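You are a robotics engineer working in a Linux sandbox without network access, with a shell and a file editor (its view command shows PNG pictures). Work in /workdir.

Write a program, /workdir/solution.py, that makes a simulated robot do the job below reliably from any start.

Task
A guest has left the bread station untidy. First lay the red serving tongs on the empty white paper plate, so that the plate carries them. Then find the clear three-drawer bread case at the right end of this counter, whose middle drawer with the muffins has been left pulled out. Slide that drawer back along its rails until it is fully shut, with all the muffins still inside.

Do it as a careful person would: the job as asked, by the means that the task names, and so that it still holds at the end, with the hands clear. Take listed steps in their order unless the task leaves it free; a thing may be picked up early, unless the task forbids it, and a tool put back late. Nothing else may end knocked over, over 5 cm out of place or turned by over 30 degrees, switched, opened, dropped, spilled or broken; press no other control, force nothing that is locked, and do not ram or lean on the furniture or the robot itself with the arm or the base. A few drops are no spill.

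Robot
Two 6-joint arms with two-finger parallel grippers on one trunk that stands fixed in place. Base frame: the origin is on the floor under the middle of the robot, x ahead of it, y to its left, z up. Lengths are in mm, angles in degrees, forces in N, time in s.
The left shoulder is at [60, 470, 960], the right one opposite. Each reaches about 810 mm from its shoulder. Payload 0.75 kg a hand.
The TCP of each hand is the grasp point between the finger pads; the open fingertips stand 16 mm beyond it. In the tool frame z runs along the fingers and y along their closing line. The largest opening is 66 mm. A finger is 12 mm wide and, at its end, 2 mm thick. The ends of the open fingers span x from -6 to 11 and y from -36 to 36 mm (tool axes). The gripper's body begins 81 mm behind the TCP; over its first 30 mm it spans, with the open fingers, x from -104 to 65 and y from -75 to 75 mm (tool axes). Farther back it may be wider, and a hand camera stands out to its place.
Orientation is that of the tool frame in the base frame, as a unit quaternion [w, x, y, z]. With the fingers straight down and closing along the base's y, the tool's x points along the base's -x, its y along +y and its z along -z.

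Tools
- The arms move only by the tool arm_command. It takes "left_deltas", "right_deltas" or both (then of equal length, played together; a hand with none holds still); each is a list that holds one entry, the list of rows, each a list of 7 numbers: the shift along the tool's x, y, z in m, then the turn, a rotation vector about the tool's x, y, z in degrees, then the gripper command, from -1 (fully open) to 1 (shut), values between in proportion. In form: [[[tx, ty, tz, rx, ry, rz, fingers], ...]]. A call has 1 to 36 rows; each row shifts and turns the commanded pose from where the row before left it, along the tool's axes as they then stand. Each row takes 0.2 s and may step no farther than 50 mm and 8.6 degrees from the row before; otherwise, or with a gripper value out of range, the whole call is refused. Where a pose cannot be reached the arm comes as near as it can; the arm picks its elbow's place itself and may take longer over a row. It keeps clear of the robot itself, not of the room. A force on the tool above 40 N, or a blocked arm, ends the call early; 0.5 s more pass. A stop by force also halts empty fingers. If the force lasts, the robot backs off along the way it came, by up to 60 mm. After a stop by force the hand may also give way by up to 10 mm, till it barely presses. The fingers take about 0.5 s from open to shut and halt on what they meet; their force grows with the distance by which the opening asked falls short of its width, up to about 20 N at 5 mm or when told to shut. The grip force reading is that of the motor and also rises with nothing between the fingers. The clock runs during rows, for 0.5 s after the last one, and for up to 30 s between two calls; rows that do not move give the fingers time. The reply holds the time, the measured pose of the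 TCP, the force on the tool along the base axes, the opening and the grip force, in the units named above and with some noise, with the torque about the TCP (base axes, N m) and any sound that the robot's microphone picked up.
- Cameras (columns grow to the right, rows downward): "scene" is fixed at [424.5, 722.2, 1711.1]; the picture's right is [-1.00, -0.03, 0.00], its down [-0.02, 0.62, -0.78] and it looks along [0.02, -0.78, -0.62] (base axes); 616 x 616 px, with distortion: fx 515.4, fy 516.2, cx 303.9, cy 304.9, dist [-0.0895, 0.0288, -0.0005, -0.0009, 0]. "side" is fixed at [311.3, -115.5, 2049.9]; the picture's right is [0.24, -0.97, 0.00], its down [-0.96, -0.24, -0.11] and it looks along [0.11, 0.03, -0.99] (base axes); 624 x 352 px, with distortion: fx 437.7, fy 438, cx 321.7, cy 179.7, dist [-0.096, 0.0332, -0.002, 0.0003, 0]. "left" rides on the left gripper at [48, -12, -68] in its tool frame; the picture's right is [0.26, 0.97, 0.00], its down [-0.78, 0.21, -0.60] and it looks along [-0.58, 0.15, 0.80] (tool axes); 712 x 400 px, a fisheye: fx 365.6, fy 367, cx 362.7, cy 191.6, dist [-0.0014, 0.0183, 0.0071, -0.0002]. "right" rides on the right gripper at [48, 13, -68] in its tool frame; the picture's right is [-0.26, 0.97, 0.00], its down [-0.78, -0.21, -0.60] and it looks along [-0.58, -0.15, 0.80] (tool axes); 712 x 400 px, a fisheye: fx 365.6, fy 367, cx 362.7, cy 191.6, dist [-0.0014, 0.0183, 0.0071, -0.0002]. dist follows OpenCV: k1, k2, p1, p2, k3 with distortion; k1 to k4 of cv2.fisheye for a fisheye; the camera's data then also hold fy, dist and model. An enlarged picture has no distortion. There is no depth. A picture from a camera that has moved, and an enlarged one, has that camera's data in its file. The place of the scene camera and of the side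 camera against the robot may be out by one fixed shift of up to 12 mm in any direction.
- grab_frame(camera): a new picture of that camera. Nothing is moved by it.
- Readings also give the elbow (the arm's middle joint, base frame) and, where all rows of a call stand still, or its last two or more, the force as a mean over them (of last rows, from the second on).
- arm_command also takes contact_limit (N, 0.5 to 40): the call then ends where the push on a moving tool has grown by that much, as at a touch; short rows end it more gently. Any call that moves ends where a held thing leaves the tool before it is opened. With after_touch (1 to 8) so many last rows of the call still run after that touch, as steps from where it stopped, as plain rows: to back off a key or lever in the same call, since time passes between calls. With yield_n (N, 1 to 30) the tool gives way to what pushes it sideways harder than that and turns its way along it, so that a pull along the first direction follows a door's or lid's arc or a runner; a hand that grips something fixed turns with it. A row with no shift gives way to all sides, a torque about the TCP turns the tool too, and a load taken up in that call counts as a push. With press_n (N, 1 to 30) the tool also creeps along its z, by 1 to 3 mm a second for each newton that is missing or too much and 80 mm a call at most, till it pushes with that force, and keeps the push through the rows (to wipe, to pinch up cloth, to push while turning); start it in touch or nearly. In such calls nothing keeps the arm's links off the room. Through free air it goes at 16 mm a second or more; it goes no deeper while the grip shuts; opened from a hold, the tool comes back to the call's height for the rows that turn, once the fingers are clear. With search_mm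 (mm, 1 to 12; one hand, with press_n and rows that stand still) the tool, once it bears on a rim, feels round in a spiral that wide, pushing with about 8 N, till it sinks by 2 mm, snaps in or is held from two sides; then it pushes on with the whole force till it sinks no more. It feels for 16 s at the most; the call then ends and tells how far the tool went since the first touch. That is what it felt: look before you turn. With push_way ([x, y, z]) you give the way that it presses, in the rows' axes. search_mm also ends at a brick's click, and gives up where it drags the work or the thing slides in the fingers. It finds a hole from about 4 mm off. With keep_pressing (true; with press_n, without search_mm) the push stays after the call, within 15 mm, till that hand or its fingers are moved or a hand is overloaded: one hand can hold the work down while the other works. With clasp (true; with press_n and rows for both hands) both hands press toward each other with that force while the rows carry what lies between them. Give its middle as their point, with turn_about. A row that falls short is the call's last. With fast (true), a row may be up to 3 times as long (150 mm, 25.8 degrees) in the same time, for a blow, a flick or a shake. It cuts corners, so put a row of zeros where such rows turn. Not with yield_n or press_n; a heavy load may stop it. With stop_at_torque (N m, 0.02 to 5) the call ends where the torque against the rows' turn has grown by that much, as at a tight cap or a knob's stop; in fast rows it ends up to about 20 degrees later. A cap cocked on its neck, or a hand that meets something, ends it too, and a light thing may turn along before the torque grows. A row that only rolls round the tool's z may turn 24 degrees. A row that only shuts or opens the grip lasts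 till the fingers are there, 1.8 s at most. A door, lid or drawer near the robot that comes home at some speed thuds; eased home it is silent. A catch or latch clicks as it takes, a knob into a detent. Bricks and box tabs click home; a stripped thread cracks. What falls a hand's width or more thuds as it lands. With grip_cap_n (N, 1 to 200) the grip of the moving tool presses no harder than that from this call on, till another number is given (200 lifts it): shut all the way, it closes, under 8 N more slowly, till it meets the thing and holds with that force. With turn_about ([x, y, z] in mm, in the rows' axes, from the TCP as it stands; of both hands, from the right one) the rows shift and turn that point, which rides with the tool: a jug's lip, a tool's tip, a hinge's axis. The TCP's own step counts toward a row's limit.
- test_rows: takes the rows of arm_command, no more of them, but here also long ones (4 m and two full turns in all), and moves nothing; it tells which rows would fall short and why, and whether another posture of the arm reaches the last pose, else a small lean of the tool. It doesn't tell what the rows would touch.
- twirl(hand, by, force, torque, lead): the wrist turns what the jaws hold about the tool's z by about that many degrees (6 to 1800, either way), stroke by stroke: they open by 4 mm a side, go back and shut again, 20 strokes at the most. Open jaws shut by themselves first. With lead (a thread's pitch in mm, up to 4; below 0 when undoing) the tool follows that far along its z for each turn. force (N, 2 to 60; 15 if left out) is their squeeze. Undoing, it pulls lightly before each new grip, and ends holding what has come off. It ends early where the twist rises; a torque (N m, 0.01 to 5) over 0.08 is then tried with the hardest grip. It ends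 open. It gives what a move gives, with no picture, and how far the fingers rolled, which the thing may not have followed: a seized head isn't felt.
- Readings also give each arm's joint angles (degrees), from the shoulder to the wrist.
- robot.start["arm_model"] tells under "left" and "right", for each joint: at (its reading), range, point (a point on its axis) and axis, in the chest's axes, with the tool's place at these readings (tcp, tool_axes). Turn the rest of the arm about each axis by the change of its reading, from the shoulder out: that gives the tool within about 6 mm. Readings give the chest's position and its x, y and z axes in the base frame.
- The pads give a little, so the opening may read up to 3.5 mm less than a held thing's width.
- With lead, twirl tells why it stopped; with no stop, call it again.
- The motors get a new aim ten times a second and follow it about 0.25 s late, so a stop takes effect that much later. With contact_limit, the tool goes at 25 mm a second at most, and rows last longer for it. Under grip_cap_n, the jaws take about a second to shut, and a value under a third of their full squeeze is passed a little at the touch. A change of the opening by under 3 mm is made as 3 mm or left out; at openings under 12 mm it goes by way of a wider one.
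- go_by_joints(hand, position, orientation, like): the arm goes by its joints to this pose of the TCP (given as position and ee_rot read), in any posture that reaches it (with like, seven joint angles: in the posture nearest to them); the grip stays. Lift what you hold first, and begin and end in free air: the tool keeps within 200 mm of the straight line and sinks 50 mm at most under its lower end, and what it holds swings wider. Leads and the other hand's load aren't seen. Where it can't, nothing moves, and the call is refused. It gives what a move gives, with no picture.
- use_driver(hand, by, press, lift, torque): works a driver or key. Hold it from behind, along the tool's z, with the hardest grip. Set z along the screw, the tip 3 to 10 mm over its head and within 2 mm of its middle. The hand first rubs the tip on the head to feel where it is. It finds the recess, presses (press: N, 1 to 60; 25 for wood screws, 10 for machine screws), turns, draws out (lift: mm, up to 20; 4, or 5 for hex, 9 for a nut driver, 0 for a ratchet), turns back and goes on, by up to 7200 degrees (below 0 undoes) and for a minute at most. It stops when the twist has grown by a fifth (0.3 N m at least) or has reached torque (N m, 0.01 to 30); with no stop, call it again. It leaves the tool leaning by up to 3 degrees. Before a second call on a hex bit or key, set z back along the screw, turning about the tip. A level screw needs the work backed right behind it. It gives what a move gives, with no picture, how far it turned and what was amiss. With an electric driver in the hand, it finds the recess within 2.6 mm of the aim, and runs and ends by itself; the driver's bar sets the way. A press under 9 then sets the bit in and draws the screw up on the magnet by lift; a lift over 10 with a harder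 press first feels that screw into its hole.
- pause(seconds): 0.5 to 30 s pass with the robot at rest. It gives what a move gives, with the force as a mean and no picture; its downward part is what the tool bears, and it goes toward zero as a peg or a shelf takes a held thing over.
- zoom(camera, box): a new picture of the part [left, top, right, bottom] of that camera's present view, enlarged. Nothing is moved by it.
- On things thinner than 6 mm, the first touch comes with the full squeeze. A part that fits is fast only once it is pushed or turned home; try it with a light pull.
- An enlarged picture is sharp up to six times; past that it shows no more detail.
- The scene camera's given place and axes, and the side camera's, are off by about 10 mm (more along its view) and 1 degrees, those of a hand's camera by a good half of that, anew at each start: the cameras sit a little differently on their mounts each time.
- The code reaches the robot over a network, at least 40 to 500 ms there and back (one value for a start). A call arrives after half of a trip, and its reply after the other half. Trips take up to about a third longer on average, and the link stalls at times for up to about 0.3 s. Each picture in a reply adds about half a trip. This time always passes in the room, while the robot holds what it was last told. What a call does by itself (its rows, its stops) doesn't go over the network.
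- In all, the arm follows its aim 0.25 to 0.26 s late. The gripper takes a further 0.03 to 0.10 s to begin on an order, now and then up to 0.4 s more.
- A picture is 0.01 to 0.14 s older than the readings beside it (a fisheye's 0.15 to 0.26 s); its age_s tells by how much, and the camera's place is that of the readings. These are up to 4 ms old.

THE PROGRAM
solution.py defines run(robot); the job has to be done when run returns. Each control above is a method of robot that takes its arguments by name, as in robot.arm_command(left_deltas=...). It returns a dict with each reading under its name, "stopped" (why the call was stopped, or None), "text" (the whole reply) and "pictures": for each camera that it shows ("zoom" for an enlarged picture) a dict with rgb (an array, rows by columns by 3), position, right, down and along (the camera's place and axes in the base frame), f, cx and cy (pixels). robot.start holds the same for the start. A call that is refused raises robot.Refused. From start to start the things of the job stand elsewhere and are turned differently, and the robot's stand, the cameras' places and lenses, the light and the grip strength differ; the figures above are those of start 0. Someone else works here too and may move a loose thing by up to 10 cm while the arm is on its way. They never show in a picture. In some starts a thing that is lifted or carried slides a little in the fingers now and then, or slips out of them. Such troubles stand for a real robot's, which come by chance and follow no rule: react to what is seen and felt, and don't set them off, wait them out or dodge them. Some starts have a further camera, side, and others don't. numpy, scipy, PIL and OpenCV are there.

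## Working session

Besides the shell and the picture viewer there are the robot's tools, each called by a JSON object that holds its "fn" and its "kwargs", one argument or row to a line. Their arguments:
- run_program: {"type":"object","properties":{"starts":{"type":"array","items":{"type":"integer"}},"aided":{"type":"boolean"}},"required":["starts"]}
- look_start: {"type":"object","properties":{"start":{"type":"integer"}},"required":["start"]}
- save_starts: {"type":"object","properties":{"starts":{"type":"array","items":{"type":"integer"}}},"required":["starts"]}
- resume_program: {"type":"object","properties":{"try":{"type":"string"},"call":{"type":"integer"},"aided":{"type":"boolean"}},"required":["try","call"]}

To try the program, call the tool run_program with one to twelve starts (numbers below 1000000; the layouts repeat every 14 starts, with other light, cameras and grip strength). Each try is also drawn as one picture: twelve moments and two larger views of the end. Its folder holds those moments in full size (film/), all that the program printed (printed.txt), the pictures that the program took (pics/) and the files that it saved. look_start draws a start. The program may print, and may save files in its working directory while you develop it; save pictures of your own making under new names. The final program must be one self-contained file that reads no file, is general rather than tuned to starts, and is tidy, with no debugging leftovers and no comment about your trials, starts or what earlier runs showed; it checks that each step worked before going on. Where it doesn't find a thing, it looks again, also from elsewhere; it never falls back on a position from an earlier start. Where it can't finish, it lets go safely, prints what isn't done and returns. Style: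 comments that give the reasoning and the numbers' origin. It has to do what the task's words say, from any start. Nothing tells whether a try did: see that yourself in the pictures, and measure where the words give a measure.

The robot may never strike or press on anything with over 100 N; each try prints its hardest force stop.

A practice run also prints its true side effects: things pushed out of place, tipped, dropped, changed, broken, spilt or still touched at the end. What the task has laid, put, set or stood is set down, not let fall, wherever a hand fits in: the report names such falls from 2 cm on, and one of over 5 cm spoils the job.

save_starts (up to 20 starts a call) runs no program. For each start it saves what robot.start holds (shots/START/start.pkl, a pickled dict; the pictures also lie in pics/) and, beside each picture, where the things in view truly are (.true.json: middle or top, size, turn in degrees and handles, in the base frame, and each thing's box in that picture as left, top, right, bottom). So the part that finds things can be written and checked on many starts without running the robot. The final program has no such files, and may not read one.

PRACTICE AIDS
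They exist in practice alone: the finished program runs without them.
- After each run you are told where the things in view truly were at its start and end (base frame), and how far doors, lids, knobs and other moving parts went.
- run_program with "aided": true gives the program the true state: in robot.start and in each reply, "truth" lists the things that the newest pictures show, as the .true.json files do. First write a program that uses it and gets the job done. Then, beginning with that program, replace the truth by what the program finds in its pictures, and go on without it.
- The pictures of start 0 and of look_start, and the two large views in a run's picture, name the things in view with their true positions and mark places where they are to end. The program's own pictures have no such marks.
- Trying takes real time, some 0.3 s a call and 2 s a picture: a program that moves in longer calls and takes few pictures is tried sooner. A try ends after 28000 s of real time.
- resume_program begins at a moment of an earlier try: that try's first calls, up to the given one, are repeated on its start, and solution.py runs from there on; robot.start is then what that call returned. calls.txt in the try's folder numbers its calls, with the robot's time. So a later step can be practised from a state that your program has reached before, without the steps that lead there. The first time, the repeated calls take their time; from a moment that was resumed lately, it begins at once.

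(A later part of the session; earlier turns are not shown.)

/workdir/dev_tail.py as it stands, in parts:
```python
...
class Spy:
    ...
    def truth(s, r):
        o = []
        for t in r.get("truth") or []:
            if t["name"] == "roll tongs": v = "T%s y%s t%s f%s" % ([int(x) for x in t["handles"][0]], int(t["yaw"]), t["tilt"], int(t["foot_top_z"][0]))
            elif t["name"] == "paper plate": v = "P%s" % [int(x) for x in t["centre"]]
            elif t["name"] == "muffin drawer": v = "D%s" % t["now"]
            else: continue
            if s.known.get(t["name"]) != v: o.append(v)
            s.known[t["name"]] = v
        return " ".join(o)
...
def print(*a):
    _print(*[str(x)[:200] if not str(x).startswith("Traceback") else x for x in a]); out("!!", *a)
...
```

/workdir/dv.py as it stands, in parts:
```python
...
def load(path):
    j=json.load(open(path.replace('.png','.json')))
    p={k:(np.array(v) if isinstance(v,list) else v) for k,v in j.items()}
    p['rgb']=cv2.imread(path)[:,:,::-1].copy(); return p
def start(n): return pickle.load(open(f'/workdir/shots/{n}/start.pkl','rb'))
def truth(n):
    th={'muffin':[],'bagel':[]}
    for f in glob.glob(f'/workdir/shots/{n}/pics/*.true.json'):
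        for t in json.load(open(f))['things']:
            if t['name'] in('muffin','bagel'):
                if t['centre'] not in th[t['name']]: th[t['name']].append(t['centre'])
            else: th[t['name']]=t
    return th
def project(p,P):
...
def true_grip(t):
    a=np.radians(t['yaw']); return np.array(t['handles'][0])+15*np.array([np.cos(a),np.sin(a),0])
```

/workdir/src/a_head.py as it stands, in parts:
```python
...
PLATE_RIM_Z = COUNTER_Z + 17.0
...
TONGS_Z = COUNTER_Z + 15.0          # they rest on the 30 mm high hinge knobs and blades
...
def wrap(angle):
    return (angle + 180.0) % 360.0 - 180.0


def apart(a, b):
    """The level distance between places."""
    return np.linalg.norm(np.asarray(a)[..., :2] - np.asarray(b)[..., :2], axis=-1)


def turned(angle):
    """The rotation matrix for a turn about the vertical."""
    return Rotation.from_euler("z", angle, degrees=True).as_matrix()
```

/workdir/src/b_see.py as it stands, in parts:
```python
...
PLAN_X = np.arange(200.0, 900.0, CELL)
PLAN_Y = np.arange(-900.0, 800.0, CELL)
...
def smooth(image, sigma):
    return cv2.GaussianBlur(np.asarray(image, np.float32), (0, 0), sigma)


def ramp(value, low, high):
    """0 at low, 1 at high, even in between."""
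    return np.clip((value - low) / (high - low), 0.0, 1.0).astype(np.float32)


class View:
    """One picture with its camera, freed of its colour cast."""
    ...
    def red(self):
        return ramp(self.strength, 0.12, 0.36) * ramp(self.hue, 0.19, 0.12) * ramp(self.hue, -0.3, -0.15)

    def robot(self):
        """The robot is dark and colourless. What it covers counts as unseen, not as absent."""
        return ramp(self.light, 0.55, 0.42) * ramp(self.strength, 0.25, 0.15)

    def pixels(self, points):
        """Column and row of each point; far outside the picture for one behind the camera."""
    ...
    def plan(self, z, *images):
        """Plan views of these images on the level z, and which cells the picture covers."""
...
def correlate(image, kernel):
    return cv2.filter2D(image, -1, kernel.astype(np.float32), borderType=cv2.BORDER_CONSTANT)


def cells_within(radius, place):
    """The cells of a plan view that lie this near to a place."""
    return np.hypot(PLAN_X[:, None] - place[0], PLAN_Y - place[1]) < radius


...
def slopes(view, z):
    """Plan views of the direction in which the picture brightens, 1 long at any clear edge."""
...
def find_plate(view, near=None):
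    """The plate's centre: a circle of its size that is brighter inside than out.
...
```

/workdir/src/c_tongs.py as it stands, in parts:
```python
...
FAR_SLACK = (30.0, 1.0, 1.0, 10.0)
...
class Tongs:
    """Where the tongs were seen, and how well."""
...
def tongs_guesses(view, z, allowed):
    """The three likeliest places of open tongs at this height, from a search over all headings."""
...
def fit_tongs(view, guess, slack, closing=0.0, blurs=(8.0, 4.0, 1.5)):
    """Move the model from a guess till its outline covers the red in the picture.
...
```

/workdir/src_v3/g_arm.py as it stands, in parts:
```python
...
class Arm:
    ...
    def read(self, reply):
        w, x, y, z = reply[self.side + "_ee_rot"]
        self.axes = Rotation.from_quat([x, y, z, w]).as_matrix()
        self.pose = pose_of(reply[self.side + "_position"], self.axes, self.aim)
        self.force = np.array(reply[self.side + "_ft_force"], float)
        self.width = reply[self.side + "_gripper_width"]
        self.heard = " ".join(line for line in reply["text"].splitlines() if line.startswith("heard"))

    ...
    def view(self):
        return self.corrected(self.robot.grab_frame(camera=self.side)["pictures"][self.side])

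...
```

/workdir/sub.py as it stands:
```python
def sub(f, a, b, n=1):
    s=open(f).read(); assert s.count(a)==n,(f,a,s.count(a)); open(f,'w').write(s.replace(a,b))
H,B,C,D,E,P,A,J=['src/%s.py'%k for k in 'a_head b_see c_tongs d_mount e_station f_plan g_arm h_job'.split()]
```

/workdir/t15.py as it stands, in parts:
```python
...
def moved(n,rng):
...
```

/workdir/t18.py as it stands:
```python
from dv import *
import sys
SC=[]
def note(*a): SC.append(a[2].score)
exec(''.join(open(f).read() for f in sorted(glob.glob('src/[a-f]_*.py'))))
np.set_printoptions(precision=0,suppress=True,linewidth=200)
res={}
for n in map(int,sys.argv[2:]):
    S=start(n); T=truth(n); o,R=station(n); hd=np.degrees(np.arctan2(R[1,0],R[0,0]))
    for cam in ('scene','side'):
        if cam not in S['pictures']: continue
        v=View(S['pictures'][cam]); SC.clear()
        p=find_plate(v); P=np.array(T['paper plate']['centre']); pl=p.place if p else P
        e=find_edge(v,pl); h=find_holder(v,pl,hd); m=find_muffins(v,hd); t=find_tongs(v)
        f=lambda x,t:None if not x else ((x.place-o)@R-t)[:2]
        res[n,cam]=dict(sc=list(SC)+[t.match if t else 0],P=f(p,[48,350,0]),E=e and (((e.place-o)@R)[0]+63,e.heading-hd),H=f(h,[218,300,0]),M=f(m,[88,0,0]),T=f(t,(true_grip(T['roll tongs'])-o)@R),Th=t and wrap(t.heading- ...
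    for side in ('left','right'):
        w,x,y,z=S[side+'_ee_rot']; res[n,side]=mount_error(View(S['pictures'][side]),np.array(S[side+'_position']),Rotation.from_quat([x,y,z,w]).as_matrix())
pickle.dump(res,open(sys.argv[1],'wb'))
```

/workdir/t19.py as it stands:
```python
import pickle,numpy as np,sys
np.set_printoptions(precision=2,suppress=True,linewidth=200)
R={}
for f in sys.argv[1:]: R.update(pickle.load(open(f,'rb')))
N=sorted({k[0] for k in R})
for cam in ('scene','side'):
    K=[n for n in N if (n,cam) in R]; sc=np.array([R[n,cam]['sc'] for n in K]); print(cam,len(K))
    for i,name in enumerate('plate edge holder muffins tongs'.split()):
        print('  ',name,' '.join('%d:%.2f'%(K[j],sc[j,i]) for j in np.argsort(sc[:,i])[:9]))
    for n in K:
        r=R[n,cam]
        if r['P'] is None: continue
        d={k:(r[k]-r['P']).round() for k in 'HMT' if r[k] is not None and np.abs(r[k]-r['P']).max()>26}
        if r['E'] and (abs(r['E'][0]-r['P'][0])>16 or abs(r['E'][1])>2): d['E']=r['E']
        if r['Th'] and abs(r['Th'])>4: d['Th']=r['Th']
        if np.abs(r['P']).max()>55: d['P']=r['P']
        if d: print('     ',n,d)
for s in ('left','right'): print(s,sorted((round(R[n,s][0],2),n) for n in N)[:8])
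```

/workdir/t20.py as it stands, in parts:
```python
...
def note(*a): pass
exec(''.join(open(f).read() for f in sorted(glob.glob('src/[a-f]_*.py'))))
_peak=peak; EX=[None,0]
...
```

```bash
cd /workdir && python3 t11.py && python3 - <<'EOF'
from dv import *
import os
r=[]
for n in list(range(200))+[1001]:
    if not os.path.exists(f'shots/{n}'): continue
    S=start(n); T=truth(n); P=np.array(T['paper plate']['centre'],float)
    for cam in S['pictures']:
        p=S['pictures'][cam]
        if cam in('scene','side'):
            a=np.linspace(0,6.28,60); pts=P+np.stack([np.cos(a),np.sin(a),0*a],-1)*60
            uv=np.clip(project(p,pts).astype(int),0,np.array(p['rgb'].shape[1::-1])-1); v=np.median(p['rgb'][uv[:,1],uv[:,0]],axis=0)
        else: v=np.percentile(p['rgb'].reshape(-1,3),90,axis=0)
        r.append((cam,v.mean(),(p['rgb'].min(-1)>250).mean(),n,'side' in S['pictures']))
for cam in('scene','side','left','right'):
    q=sorted([x for x in r if x[0]==cam],key=lambda x:(x[1],x[2]))
    print(cam,len(q),'dark',[(x[3],int(x[1])) for x in q[:5]],'median',int(q[len(q)//2][1]),'bright',[(x[3],int(x[1]),round(float(x[2]),2),x[4]) for x in q[-8:]])
EOF
```

```text
0 left plate=1 cost 1.18 margin 6 tilt 37 short 0 off 0 [533. 264. 885.  15.] [483. 172. -70.] [516.  -1. 899. -70.] g 65 w 6 e 20 1.3s
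1 left plate=1 cost 1.25 margin 2 tilt 26 short 0 off 0 [511. 205. 885.  24.] [454. 136. -60.] [498.  18. 899. -60.] g 49 w 2 e 18 5.8s
2 left plate=1 cost 1.46 margin 10 tilt 37 short 17 off 0 [592. 201. 885.  -6.] [530. 138. -60.] [556.  18. 899. -60.] g 63 w 10 e 11 1.2s
3 left plate=1 cost 0.94 margin 17 tilt 32 short 0 off 10 [430. 279. 882. -36.] [439. 169. -70.] [457. -37. 899. -70.] g 17 w 25 e 22 1.2s
4 left plate=1 cost 0.57 margin 22 tilt 32 short 0 off 0 [ 497.  286.  885. -108.] [ 497.  286. -108.] [481. -13. 899. -70.] g 30 w 25 e 22 1.1s
5 left plate=1 cost 1.59 margin 11 tilt 37 short 17 off 0 [ 501.  241.  885. -116.] [ 501.  241. -116.] [513. -25. 899. -60.] g 11 w 16 e 14 1.2s
6 left plate=1 cost 1.42 margin 3 tilt 32 short 0 off 0 [501. 301. 885.  40.] [435. 196.  -6.] [490.  22. 899. -90.] g 48 w 3 e 16 5.6s
7 right plate=1 cost 2.88 margin 6 tilt 37 short 17 off 0 [513.  11. 885.  12.] [513.  11.  12.] [ 476. -206.  899.   20.] g 6 w 10 e 12 1.2s
8 left plate=1 cost 0.92 margin 10 tilt 32 short 0 off 0 [524. 194. 885. -27.] [453. 117. -60.] [488. -25. 899. -60.] g 45 w 10 e 14 1.2s
9 left plate=1 cost 0.35 margin 27 tilt 26 short 0 off 0 [471. 307. 885. -38.] [446. 210. -70.] [482.  29. 899. -70.] g 55 w 27 e 29 1.2s
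10 left plate=1 cost 1.45 margin 13 tilt 37 short 17 off 10 [514. 193. 885. -48.] [503. 109. -70.] [482. -47. 899. -70.] g 36 w 16 e 13 1.2s
11 left plate=1 cost 0.41 margin 25 tilt 20 short 0 off 0 [ 452.  261.  885. -123.] [ 459.  183. -104.] [473.  38. 899. -70.] g 33 w 26 e 25 1.1s
12 left plate=1 cost 0.78 margin 10 tilt 32 short 0 off 0 [497. 244. 885. -26.] [500. 161. -60.] [506.   7. 899. -60.] g 30 w 10 e 25 1.1s
13 left plate=1 cost 1.12 margin 15 tilt 37 short 0 off 10 [481. 271. 885. -98.] [481. 271. -98.] [524. -10. 899. -60.] g 50 w 15 e 15 1.1s
scene 201 dark [(4, 50), (45, 54), (70, 182), (46, 189), (137, 191)] median 229 bright [(150, 254, 0.12, True), (115, 255, 0.01, True), (169, 255, 0.01, True), (99, 255, 0.02, True), (183, 255, 0.02, True), (175, 255, 0.06, True), (188, 255, 0.07, True), (1001, 255, 0.13, True)]
side 201 dark [(174, 164), (55, 166), (137, 168), (81, 169), (16, 169)] median 208 bright [(33, 250, 0.06, True), (52, 251, 0.0, True), (1001, 251, 0.01, True), (152, 252, 0.01, True), (169, 252, 0.01, True), (184, 253, 0.02, True), (160, 253, 0.01, True), (82, 255, 0.07, True)]
left 201 dark [(55, 143), (70, 144), (66, 144), (127, 146), (122, 146)] median 186 bright [(1001, 227, 0.01, True), (188, 228, 0.0, True), (15, 234, 0.0, True), (53, 237, 0.0, True), (27, 243, 0.01, True), (113, 245, 0.01, True), (112, 247, 0.06, True), (178, 255, 0.25, True)]
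right 201 dark [(122, 144), (67, 149), (96, 153), (12, 153), (8, 154)] median 196 bright [(168, 243, 0.05, True), (77, 245, 0.05, True), (139, 246, 0.05, True), (53, 250, 0.08, True), (7, 250, 0.03, True), (49, 253, 0.1, True), (35, 255, 0.16, True), (175, 255, 0.17, True)]
```

```bash
cd /workdir && cmp solution.py solution_017.py && echo same && diff -rq src src_v3; sed -n 1,60p src/b_see.py | sed -n 22,60p; sed -n 110,150p src/b_see.py
```

```text
same
Files src/a_head.py and src_v3/a_head.py differ
Files src/b_see.py and src_v3/b_see.py differ
Files src/c_tongs.py and src_v3/c_tongs.py differ
Files src/f_plan.py and src_v3/f_plan.py differ


class View:
    """One picture with its camera, freed of its colour cast."""

    def __init__(self, picture):
        self.origin = np.array(picture["position"], float)
        self.axes = np.array([picture[k] for k in ("right", "down", "along")], float)
        self.focal = np.array([picture["f"], picture.get("fy", picture["f"])], float)
        self.centre = np.array([picture["cx"], picture["cy"]], float)
        self.dist = np.array(picture.get("dist", np.zeros(5)), float)
        self.fisheye = picture.get("model") == "fisheye"

        # The bright, nearly colourless pixels are the counter and the plate: make them grey.
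        rgb = smooth(picture["rgb"], 0.6) + 1.0
        sample = rgb[::3, ::3].reshape(-1, 3)
        level = sample.mean(axis=1)
        pale = np.ptp(sample, axis=1) < 0.3 * level
        pale &= level >= np.percentile(level[pale] if pale.any() else level, 60)
        grey = sample[pale] if pale.any() else np.full((1, 3), 150.0)
        self.rgb = rgb * np.median(grey.mean(axis=1, keepdims=True) / grey, axis=0).astype(np.float32)
        self.size = np.array(rgb.shape[1::-1])
        self.light = self.rgb.mean(axis=2) / np.float32(np.median(grey))    # 1 on the counter

        r, g, b = cv2.split(self.rgb)
        self.strength = (r - b) / (r + b + 12.0)    # 0 for grey; 12 keeps dark grain out of it
        # The hue stays the same where a thin part blends with grey. It is about 0.03 for the
        # tongs, 0.24 for the holder, 0.35 for the dark muffins and 0.6 for the light ones.
        self.hue = (g - b) / np.maximum(r - b, 4.0)

    def red(self):
        return ramp(self.strength, 0.12, 0.36) * ramp(self.hue, 0.19, 0.12) * ramp(self.hue, -0.3, -0.15)

    def robot(self):
        """The robot is dark and colourless. What it covers counts as unseen, not as absent."""
        return ramp(self.light, 0.55, 0.42) * ramp(self.strength, 0.25, 0.15)

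    def pixels(self, points):
        """Column and row of each point; far outside the picture for one behind the camera."""
    """The best of these finds, or None if it scores too little."""
    best = max(finds, key=lambda find: find.score)
    note("best", least, best)
    return best if best.score > least else None


def slopes(view, z):
    """Plan views of the direction in which the picture brightens, 1 long at any clear edge."""
    light, inside = view.plan(z, view.light)
    level = smooth(np.log(light + 0.1), 0.9)
    gx, gy = np.gradient(level)
    # 1.2 % a cell is a little over the grain; the picture's own border is no edge.
    scale = cv2.erode(inside.astype(np.uint8), np.ones((9, 9), np.uint8)) / np.sqrt(gx ** 2 + gy ** 2 + 0.012 ** 2)
    return (gx * scale).astype(np.float32), (gy * scale).astype(np.float32)


def find_plate(view, near=None):
    """The plate's centre: a circle of its size that is brighter inside than out.

    Near a known place, within the 10 cm by which it may have been moved, a third of its rim will do.
    """
    gx, gy = slopes(view, PLATE_RIM_Z)
    covered, inside = view.plan(PLATE_RIM_Z, np.maximum(view.robot(), view.red()))
    free = (1.0 - cv2.dilate(covered, np.ones((7, 7), np.uint8))) * inside
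    allowed, share = (1.0, 0.85) if near is None else (cells_within(130.0, near), 0.35)
    x, y = stencil(PLATE_RADIUS + 15)
    radius = np.maximum(np.hypot(x, y), 1.0)
    found = []
    for scale in (0.97, 0.985, 1.0, 1.015, 1.03):   # the camera's distance is uncertain by 2 %
        ring = np.exp(-0.5 * ((radius - scale * PLATE_RADIUS) / 1.5) ** 2)
        ring /= ring.sum()
        score = -correlate(gx * free, ring * x / radius) - correlate(gy * free, ring * y / radius)
        found.append(peak(allowed * score / np.maximum(correlate(free, ring), share), PLATE_RIM_Z))
    return best_of(found, 0.59 if near is None else 0.65)


def find_edge(view, plate):
    """A point on the counter's front edge; the heading points into the counter.

    It is the long straight line, 4 to 26 cm before the plate's middle, behind which it is brighter.
    """
```

```bash
cd /workdir && (python3 t18.py r3.pkl $(seq 100 149) > /dev/null 2>o1.txt & python3 t18.py r4.pkl $(seq 150 199) 1001 >/dev/null 2>o2.txt; wait); tail -3 o1.txt o2.txt 2>/dev/null; python3 t19.py r3.pkl r4.pkl
```

```text
scene 101
   plate 1001:0.39 148:0.61 193:0.61 196:0.62 158:0.65 150:0.65 166:0.66 175:0.67 188:0.67
   edge 119:0.72 161:0.74 133:0.74 196:0.76 137:0.77 124:0.78 104:0.79 138:0.80 112:0.80
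   holder 138:0.33 137:0.34 166:0.38 196:0.38 179:0.40 104:0.41 159:0.41 112:0.43 177:0.43
   muffins 179:0.54 151:0.70 148:0.72 103:0.73 133:0.73 120:0.73 154:0.73 157:0.74 101:0.74
   tongs 187:0.00 194:0.00 131:0.89 159:0.89 170:0.91 106:0.92 123:0.92 192:0.92 173:0.93
      106 {'M': array([-1., 26.])}
      114 {'M': array([ 3., 33.])}
      148 {'M': array([-13.,  28.])}
      157 {'M': array([-4., 28.])}
      163 {'M': array([  7., -34.])}
      167 {'M': array([-3., 30.])}
      170 {'M': array([ 5., 27.])}
      175 {'M': array([ 2., 28.])}
      178 {'M': array([-9., 27.])}
      196 {'H': array([-13., -30.])}
side 101
   plate 168:0.78 179:0.78 198:0.80 151:0.81 180:0.83 114:0.83 148:0.84 132:0.84 104:0.85
   edge 198:0.70 114:0.71 154:0.74 112:0.75 105:0.77 168:0.80 191:0.81 102:0.81 170:0.81
   holder 141:0.37 162:0.45 102:0.46 198:0.48 114:0.50 186:0.51 170:0.52 130:0.52 184:0.53
   muffins 168:0.58 174:0.61 179:0.63 148:0.64 104:0.64 151:0.67 124:0.67 146:0.68 132:0.69
   tongs 102:0.00 105:0.00 112:0.00 108:0.00 114:0.00 122:0.00 119:0.00 116:0.00 124:0.00
      156 {'H': array([-41., -14.])}
left [(0.55, 194), (0.61, 195), (0.65, 198), (0.66, 178), (0.68, 184), (0.71, 114), (0.71, 156), (0.72, 100)]
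right [(0.56, 179), (0.59, 142), (0.61, 166), (0.63, 136), (0.66, 128), (0.68, 107), (0.68, 138), (0.69, 113)]
```

```bash
cd /workdir && python3 - <<'EOF'
from dv import *
t=[]
for n in (187,194,148,193,196,150):
    p=start(n)['pictures']['scene']; u,v=project(p,np.array(truth(n)['paper plate']['centre'],float)+[0,100,0]).astype(int)
    x0=int(np.clip(u-150,0,p['rgb'].shape[1]-300)); y0=int(np.clip(v-130,0,p['rgb'].shape[0]-260))
    im=cv2.resize(p['rgb'][y0:y0+260,x0:x0+300,::-1],None,fx=1.7,fy=1.7,interpolation=cv2.INTER_CUBIC); cv2.putText(im,str(n),(10,25),0,.8,(0,255,0),2); t.append(im)
cv2.imwrite('pics/weak2.png',np.vstack([np.hstack(t[:3]),np.hstack(t[3:])]))
EOF
```

```text
(no output)
```

View /workdir/pics/weak2.png

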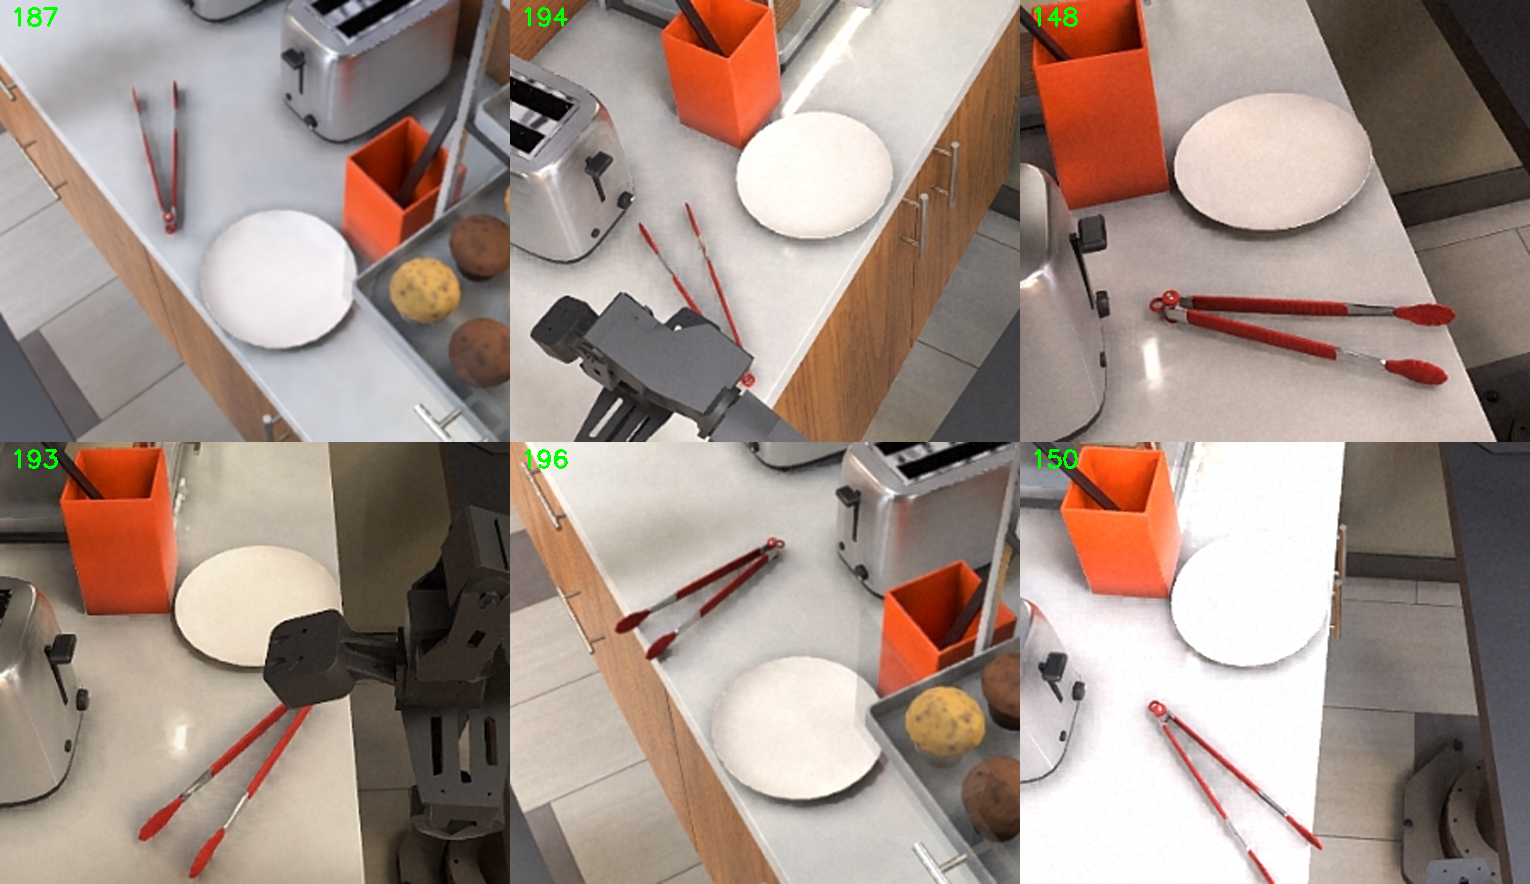

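```bash
cd /workdir && cat > t25.py <<'EOF'
from dv import *
import sys
def note(*a): pass
exec(''.join(open(f).read() for f in sorted(glob.glob('src/[a-f]_*.py'))))
np.set_printoptions(precision=0,suppress=True,linewidth=200)
tiles=[]
for n in (187,194,131,159):
    v=View(start(n)['pictures']['scene']); T=truth(n)['roll tongs']; g0=Tongs(true_grip(T),turned(T['yaw']))
    print(n,'true',g0.place,T['yaw'])
    for g in tongs_guesses(v,TONGS_Z,1.0)+[g0]:
        f=fit_tongs(v,g,FAR_SLACK); print('   guess',g.place,round(g.heading),'fit',f.place,round(f.heading),round(f.match,2),round(f.seen,2))
    u,w=v.pixels(f.place).astype(int); s=np.s_[max(w-70,0):w+70,u-50:u+50]
    row=[np.clip(v.rgb[s][...,::-1],0,255)]+[np.repeat(i[s][...,None],3,-1)*255 for i in (v.red(),ramp(v.strength,0,.6),ramp(v.hue,-.3,.5))]
    tiles.append(cv2.resize(np.hstack(row).astype(np.uint8),(900,315),interpolation=cv2.INTER_NEAREST))
cv2.imwrite('pics/thin.png',np.vstack([np.hstack(tiles[:2]),np.hstack(tiles[2:])]))
EOF
python3 t25.py; python3 - <<'EOF'
import os; os.chdir('/workdir')
import sys; sys.path.insert(0,'.')
from dv import *
def note(*a): pass
exec(''.join(open(f).read() for f in sorted(glob.glob('src/[a-f]_*.py'))))
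t=[]
for n in (148,158,166,175):
    v=View(start(n)['pictures']['scene']); p=find_plate(v); print(n,p,v.origin,truth(n)['paper plate']['centre'])
    l,_=v.plan(PLATE_RIM_Z,v.light); i,j=int((p.place[0]-PLAN_X[0])/2),int((p.place[1]-PLAN_Y[0])/2)
    im=cv2.resize(np.clip(l[i-70:i+71,j-70:j+71]*190,0,255).astype(np.uint8),None,fx=3,fy=3); im=cv2.cvtColor(im,cv2.COLOR_GRAY2BGR)
    cv2.circle(im,(211,211),162,(0,0,255),1); t.append(im)
cv2.imwrite('pics/pl.png',np.hstack(t))
EOF
```

```text
187 true [494. 225. 880.] 64.0
   guess [466. 232. 880.] 64 fit [465. 226. 883.] 66 0.8 0.86
   guess [798.  32. 880.] 40 fit [807.  33. 881.] 34 0.66 0.66
   guess [732.  -2. 880.] -176 fit [725.  -6. 881.] -170 0.44 0.87
   guess [494. 225. 880.] 64 fit [481. 222. 879.] 58 0.2 0.92
194 true [497. 244. 880.] -26.0
   guess [488. 246. 880.] -28 fit [488. 245. 879.] -26 0.79 0.95
   guess [ 838. -320.  880.] -56 fit [ 839. -318.  880.] -53 0.65 0.87
   guess [ 786. -262.  880.] 140 fit [ 789. -265.  873.] 140 0.59 0.98
   guess [497. 244. 880.] -26 fit [489. 245. 877.] -26 0.79 0.96
131 true [494. 225. 880.] 64.0
   guess [518. 244. 880.] 64 fit [517. 240. 878.] 64 0.89 0.87
   guess [844.  30. 880.] 36 fit [885.  52. 881.] 31 0.66 0.59
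   guess [778.   4. 880.] -172 fit [779.   7. 877.] -167 0.46 0.81
   guess [494. 225. 880.] 64 fit [517. 238. 880.] 65 0.87 0.85
159 true [494. 225. 880.] 64.0
   guess [468. 202. 880.] 64 fit [470. 202. 880.] 66 0.89 0.84
   guess [798.  38. 880.] 44 fit [797.  42. 880.] 41 0.56 0.77
   guess [718. -14. 880.] -136 fit [713. -25. 879.] -136 0.5 0.89
   guess [494. 225. 880.] 64 fit [470. 202. 880.] 66 0.9 0.85
148 Find(score=0.6072930097579956, place=array([476., -10., 882.]), heading=0.0) [ 604.1  769.3 1627.3] [488.0, -26.0, 873.0]
158 Find(score=0.6464052200317383, place=array([472., -34., 882.]), heading=0.0) [ 327.  1073.5 1817.8] [481.0, -13.0, 873.0]
166 Find(score=0.6572508215904236, place=array([504., -28., 882.]), heading=0.0) [ 112.9 -779.4 2099.8] [506.0, 7.0, 873.0]
175 Find(score=0.6669327020645142, place=array([ 500., -168.,  882.]), heading=0.0) [ 499.4  825.6 1690.9] [492.0, -200.0, 873.0]
```

View /workdir/pics/thin.png

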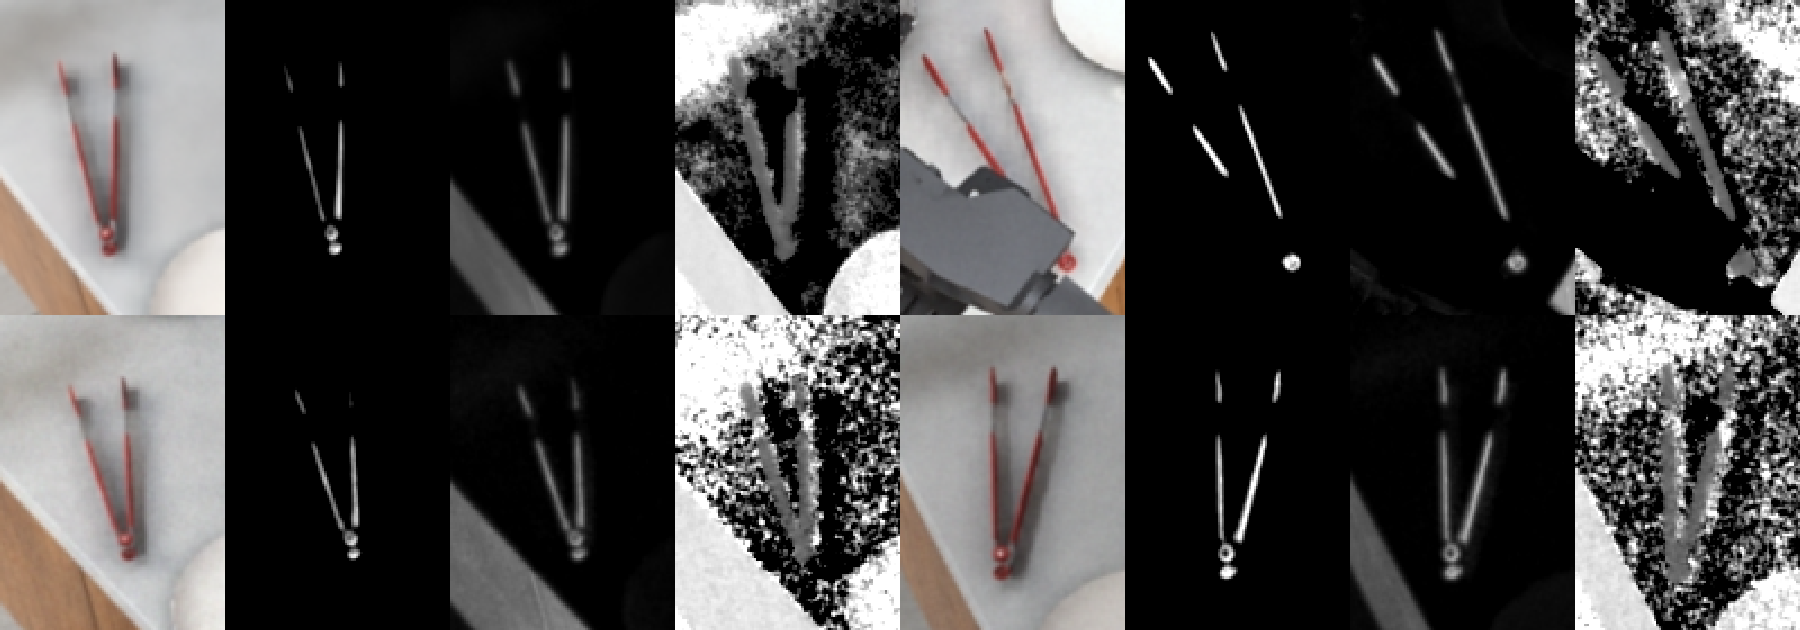

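View /workdir/pics/pl.png

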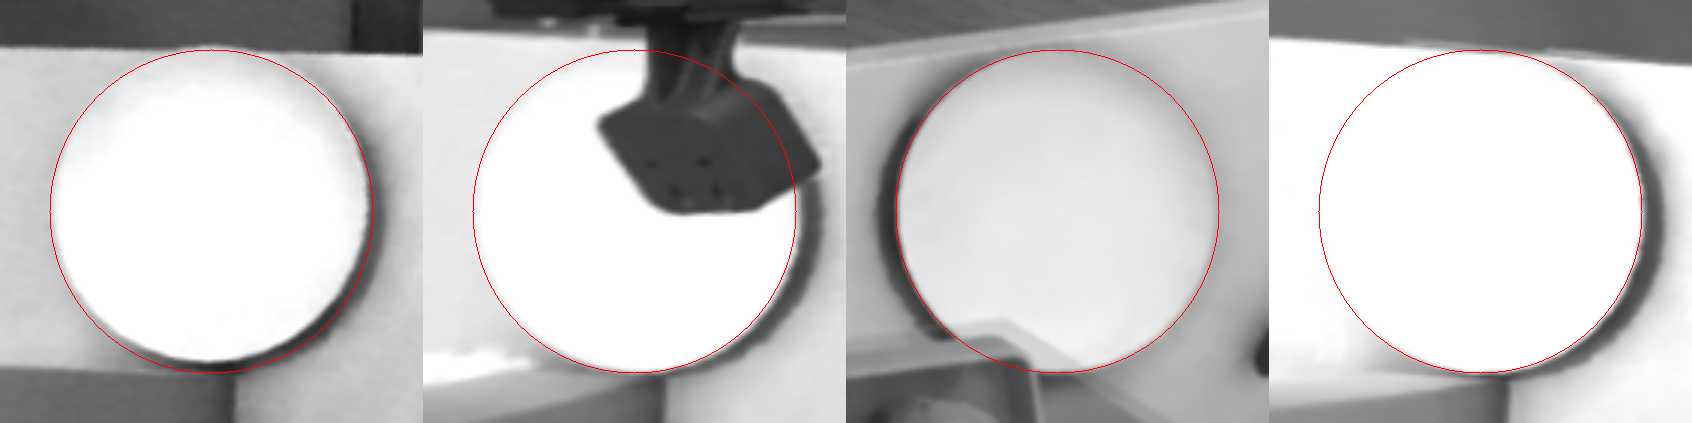

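```bash
cd /workdir && python3 - <<'EOF'
from sub import *
sub(B,'''        rgb = smooth(picture["rgb"], 0.6) + 1.0
        sample =''','''        rgb = smooth(picture["rgb"], 0.6) + 1.0
        self.glare = rgb.mean(axis=2) > 251.0       # burnt out, but for the grain
        sample =''')
sub(B,'''    def red(self):
        return ramp(self.strength, 0.12, 0.36) * ramp(self.hue, 0.19, 0.12) * ramp(self.hue, -0.3, -0.15)
''','''    def red(self):
        """The tongs' red. From afar their arms are two pixels thin, and so only half as strong."""
        strong = ramp(self.strength, 0.12, 0.36) if self.fisheye else ramp(self.strength, 0.07, 0.24)
        return strong * ramp(self.hue, 0.19, 0.12) * ramp(self.hue, -0.3, -0.15)
''')
sub(B,'''    Near a known place, within the 10 cm by which it may have been moved, a third of its rim will do.
    """
    gx, gy = slopes(view, PLATE_RIM_Z)
    covered, inside = view.plan(PLATE_RIM_Z, np.maximum(view.robot(), view.red()))
    free = (1.0 - cv2.dilate(covered, np.ones((7, 7), np.uint8))) * inside
    allowed, share = (1.0, 0.85) if near is None else (cells_within(130.0, near), 0.35)
''','''    A third of its rim will do where glare hides the rest, or near a known place: within the 10 cm by
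    which it may have been moved.
    """
    gx, gy = slopes(view, PLATE_RIM_Z)
    covered, glare, inside = view.plan(PLATE_RIM_Z, np.maximum(view.robot(), view.red()), view.glare)
    glare = cv2.erode(glare, np.ones((3, 3), np.uint8))
    free = (1.0 - cv2.dilate(covered, np.ones((7, 7), np.uint8))) * (1.0 - glare) * inside
    allowed, share = (1.0, 0.85) if near is None else (cells_within(130.0, near), 0.0)
''')
sub(B,'''    for scale in (0.97, 0.985, 1.0, 1.015, 1.03):   # the camera's distance is uncertain by 2 %
''','''    for scale in np.linspace(0.955, 1.045, 7):      # the camera's distance is off by up to 4 %
''')
sub(B,'''        found.append(peak(allowed * score / np.maximum(correlate(free, ring), share), PLATE_RIM_Z))
''','''        least = np.maximum(share - correlate(glare, ring), 0.35)
        found.append(peak(allowed * score / np.maximum(correlate(free, ring), least), PLATE_RIM_Z))
''')
EOF
cat > t26.py <<'EOF'
# true scores against best look-alikes: plate (global, near) and tongs; plain and over-exposed
from dv import *
import sys
cv2.setNumThreads(1)
def note(*a): pass
exec(''.join(open(f).read() for f in sorted(glob.glob('src/[a-f]_*.py'))))
_peak=peak; MAPS=[]
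def peak(score,z,heading=0.0):
    if z==PLATE_RIM_Z: MAPS.append(score)
    return _peak(score,z,heading)
res={}
for n in map(int,sys.argv[2:]):
    S=start(n); T=truth(n); P=np.array(T['paper plate']['centre'],float); G=true_grip(T['roll tongs'])
    for gain in (1.0,1.25):
        if gain>1 and n%3: continue
        pic=dict(S['pictures']['scene']); 
        if gain>1: pic['rgb']=np.clip(np.minimum(pic['rgb']*gain,255)+np.random.default_rng(n).normal(0,1.5,pic['rgb'].shape),0,255).round().astype(np.uint8)
        v=View(pic); r={}
        for k,near in (('far',None),('near',P+[30,60,0])):
            MAPS.clear(); find_plate(v,near); m=np.max(MAPS,0); t=_peak(m*cells_within(70,P),0); r[k]=(t.score,(m*~cells_within(30,t.place)).max())
        fits=[fit_tongs(v,g,FAR_SLACK) for g in tongs_guesses(v,TONGS_Z,1.0)]
        ok=[apart(f.place,G)<75 and abs(wrap(f.heading-T['roll tongs']['yaw']))<8 for f in fits]
        r['tongs']=(max([f.match for f,o in zip(fits,ok) if o],default=0),max([f.match for f,o in zip(fits,ok) if not o and f.seen>.25],default=0))
        res[n,gain]=r
pickle.dump(res,open(sys.argv[1],'wb'))
EOF
cat > t27.py <<'EOF'
import pickle,sys
R={}
for f in sys.argv[1:]: R.update(pickle.load(open(f,'rb')))
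for g in (1.0,1.25):
  for k in ('far','near','tongs'):
    K=[(n,r[k]) for (n,gg),r in R.items() if gg==g]
    print(g,k,len(K),'true low ',' '.join('%d:%.2f'%(n,s[0]) for n,s in sorted(K,key=lambda a:a[1][0])[:9]))
    print('          false high',' '.join('%d:%.2f'%(n,s[1]) for n,s in sorted(K,key=lambda a:-a[1][1])[:9]))
EOF
(python3 t26.py r5.pkl $(seq 0 99) 2>o1.txt & python3 t26.py r6.pkl $(seq 100 199) 1001 2>o2.txt; wait); cat o1.txt o2.txt; python3 t27.py r5.pkl r6.pkl
```

```text
1.0 far 201 true low  4:0.25 45:0.41 59:0.52 49:0.53 20:0.58 53:0.59 193:0.63 158:0.64 196:0.66
          false high 1001:0.71 150:0.67 188:0.61 53:0.55 171:0.54 165:0.53 33:0.52 101:0.51 88:0.51
1.0 near 201 true low  20:0.58 4:0.60 49:0.69 1001:0.78 112:0.79 133:0.81 137:0.81 196:0.81 93:0.82
          false high 81:0.55 188:0.51 4:0.49 196:0.48 70:0.47 150:0.47 41:0.47 7:0.47 165:0.46
1.0 tongs 201 true low  194:0.82 89:0.84 170:0.94 38:0.94 97:0.95 46:0.95 187:0.95 123:0.95 192:0.95
          false high 193:0.70 174:0.70 192:0.69 41:0.69 117:0.69 129:0.69 130:0.68 19:0.68 42:0.68
1.25 far 67 true low  45:0.34 111:0.62 60:0.68 30:0.70 87:0.70 36:0.70 165:0.73 51:0.74 132:0.76
          false high 120:0.80 27:0.78 15:0.72 102:0.71 30:0.70 111:0.70 87:0.69 150:0.69 132:0.69
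1.25 near 67 true low  30:0.75 111:0.76 45:0.79 60:0.80 93:0.82 87:0.83 138:0.84 177:0.86 153:0.86
          false high 198:0.62 54:0.60 15:0.59 48:0.57 138:0.57 27:0.53 180:0.53 126:0.53 153:0.52
1.25 tongs 67 true low  123:0.95 192:0.95 66:0.96 156:0.96 39:0.96 150:0.96 75:0.96 90:0.96 51:0.96
          false high 192:0.71 18:0.69 42:0.69 129:0.68 117:0.68 75:0.68 69:0.68 150:0.68 144:0.67
```

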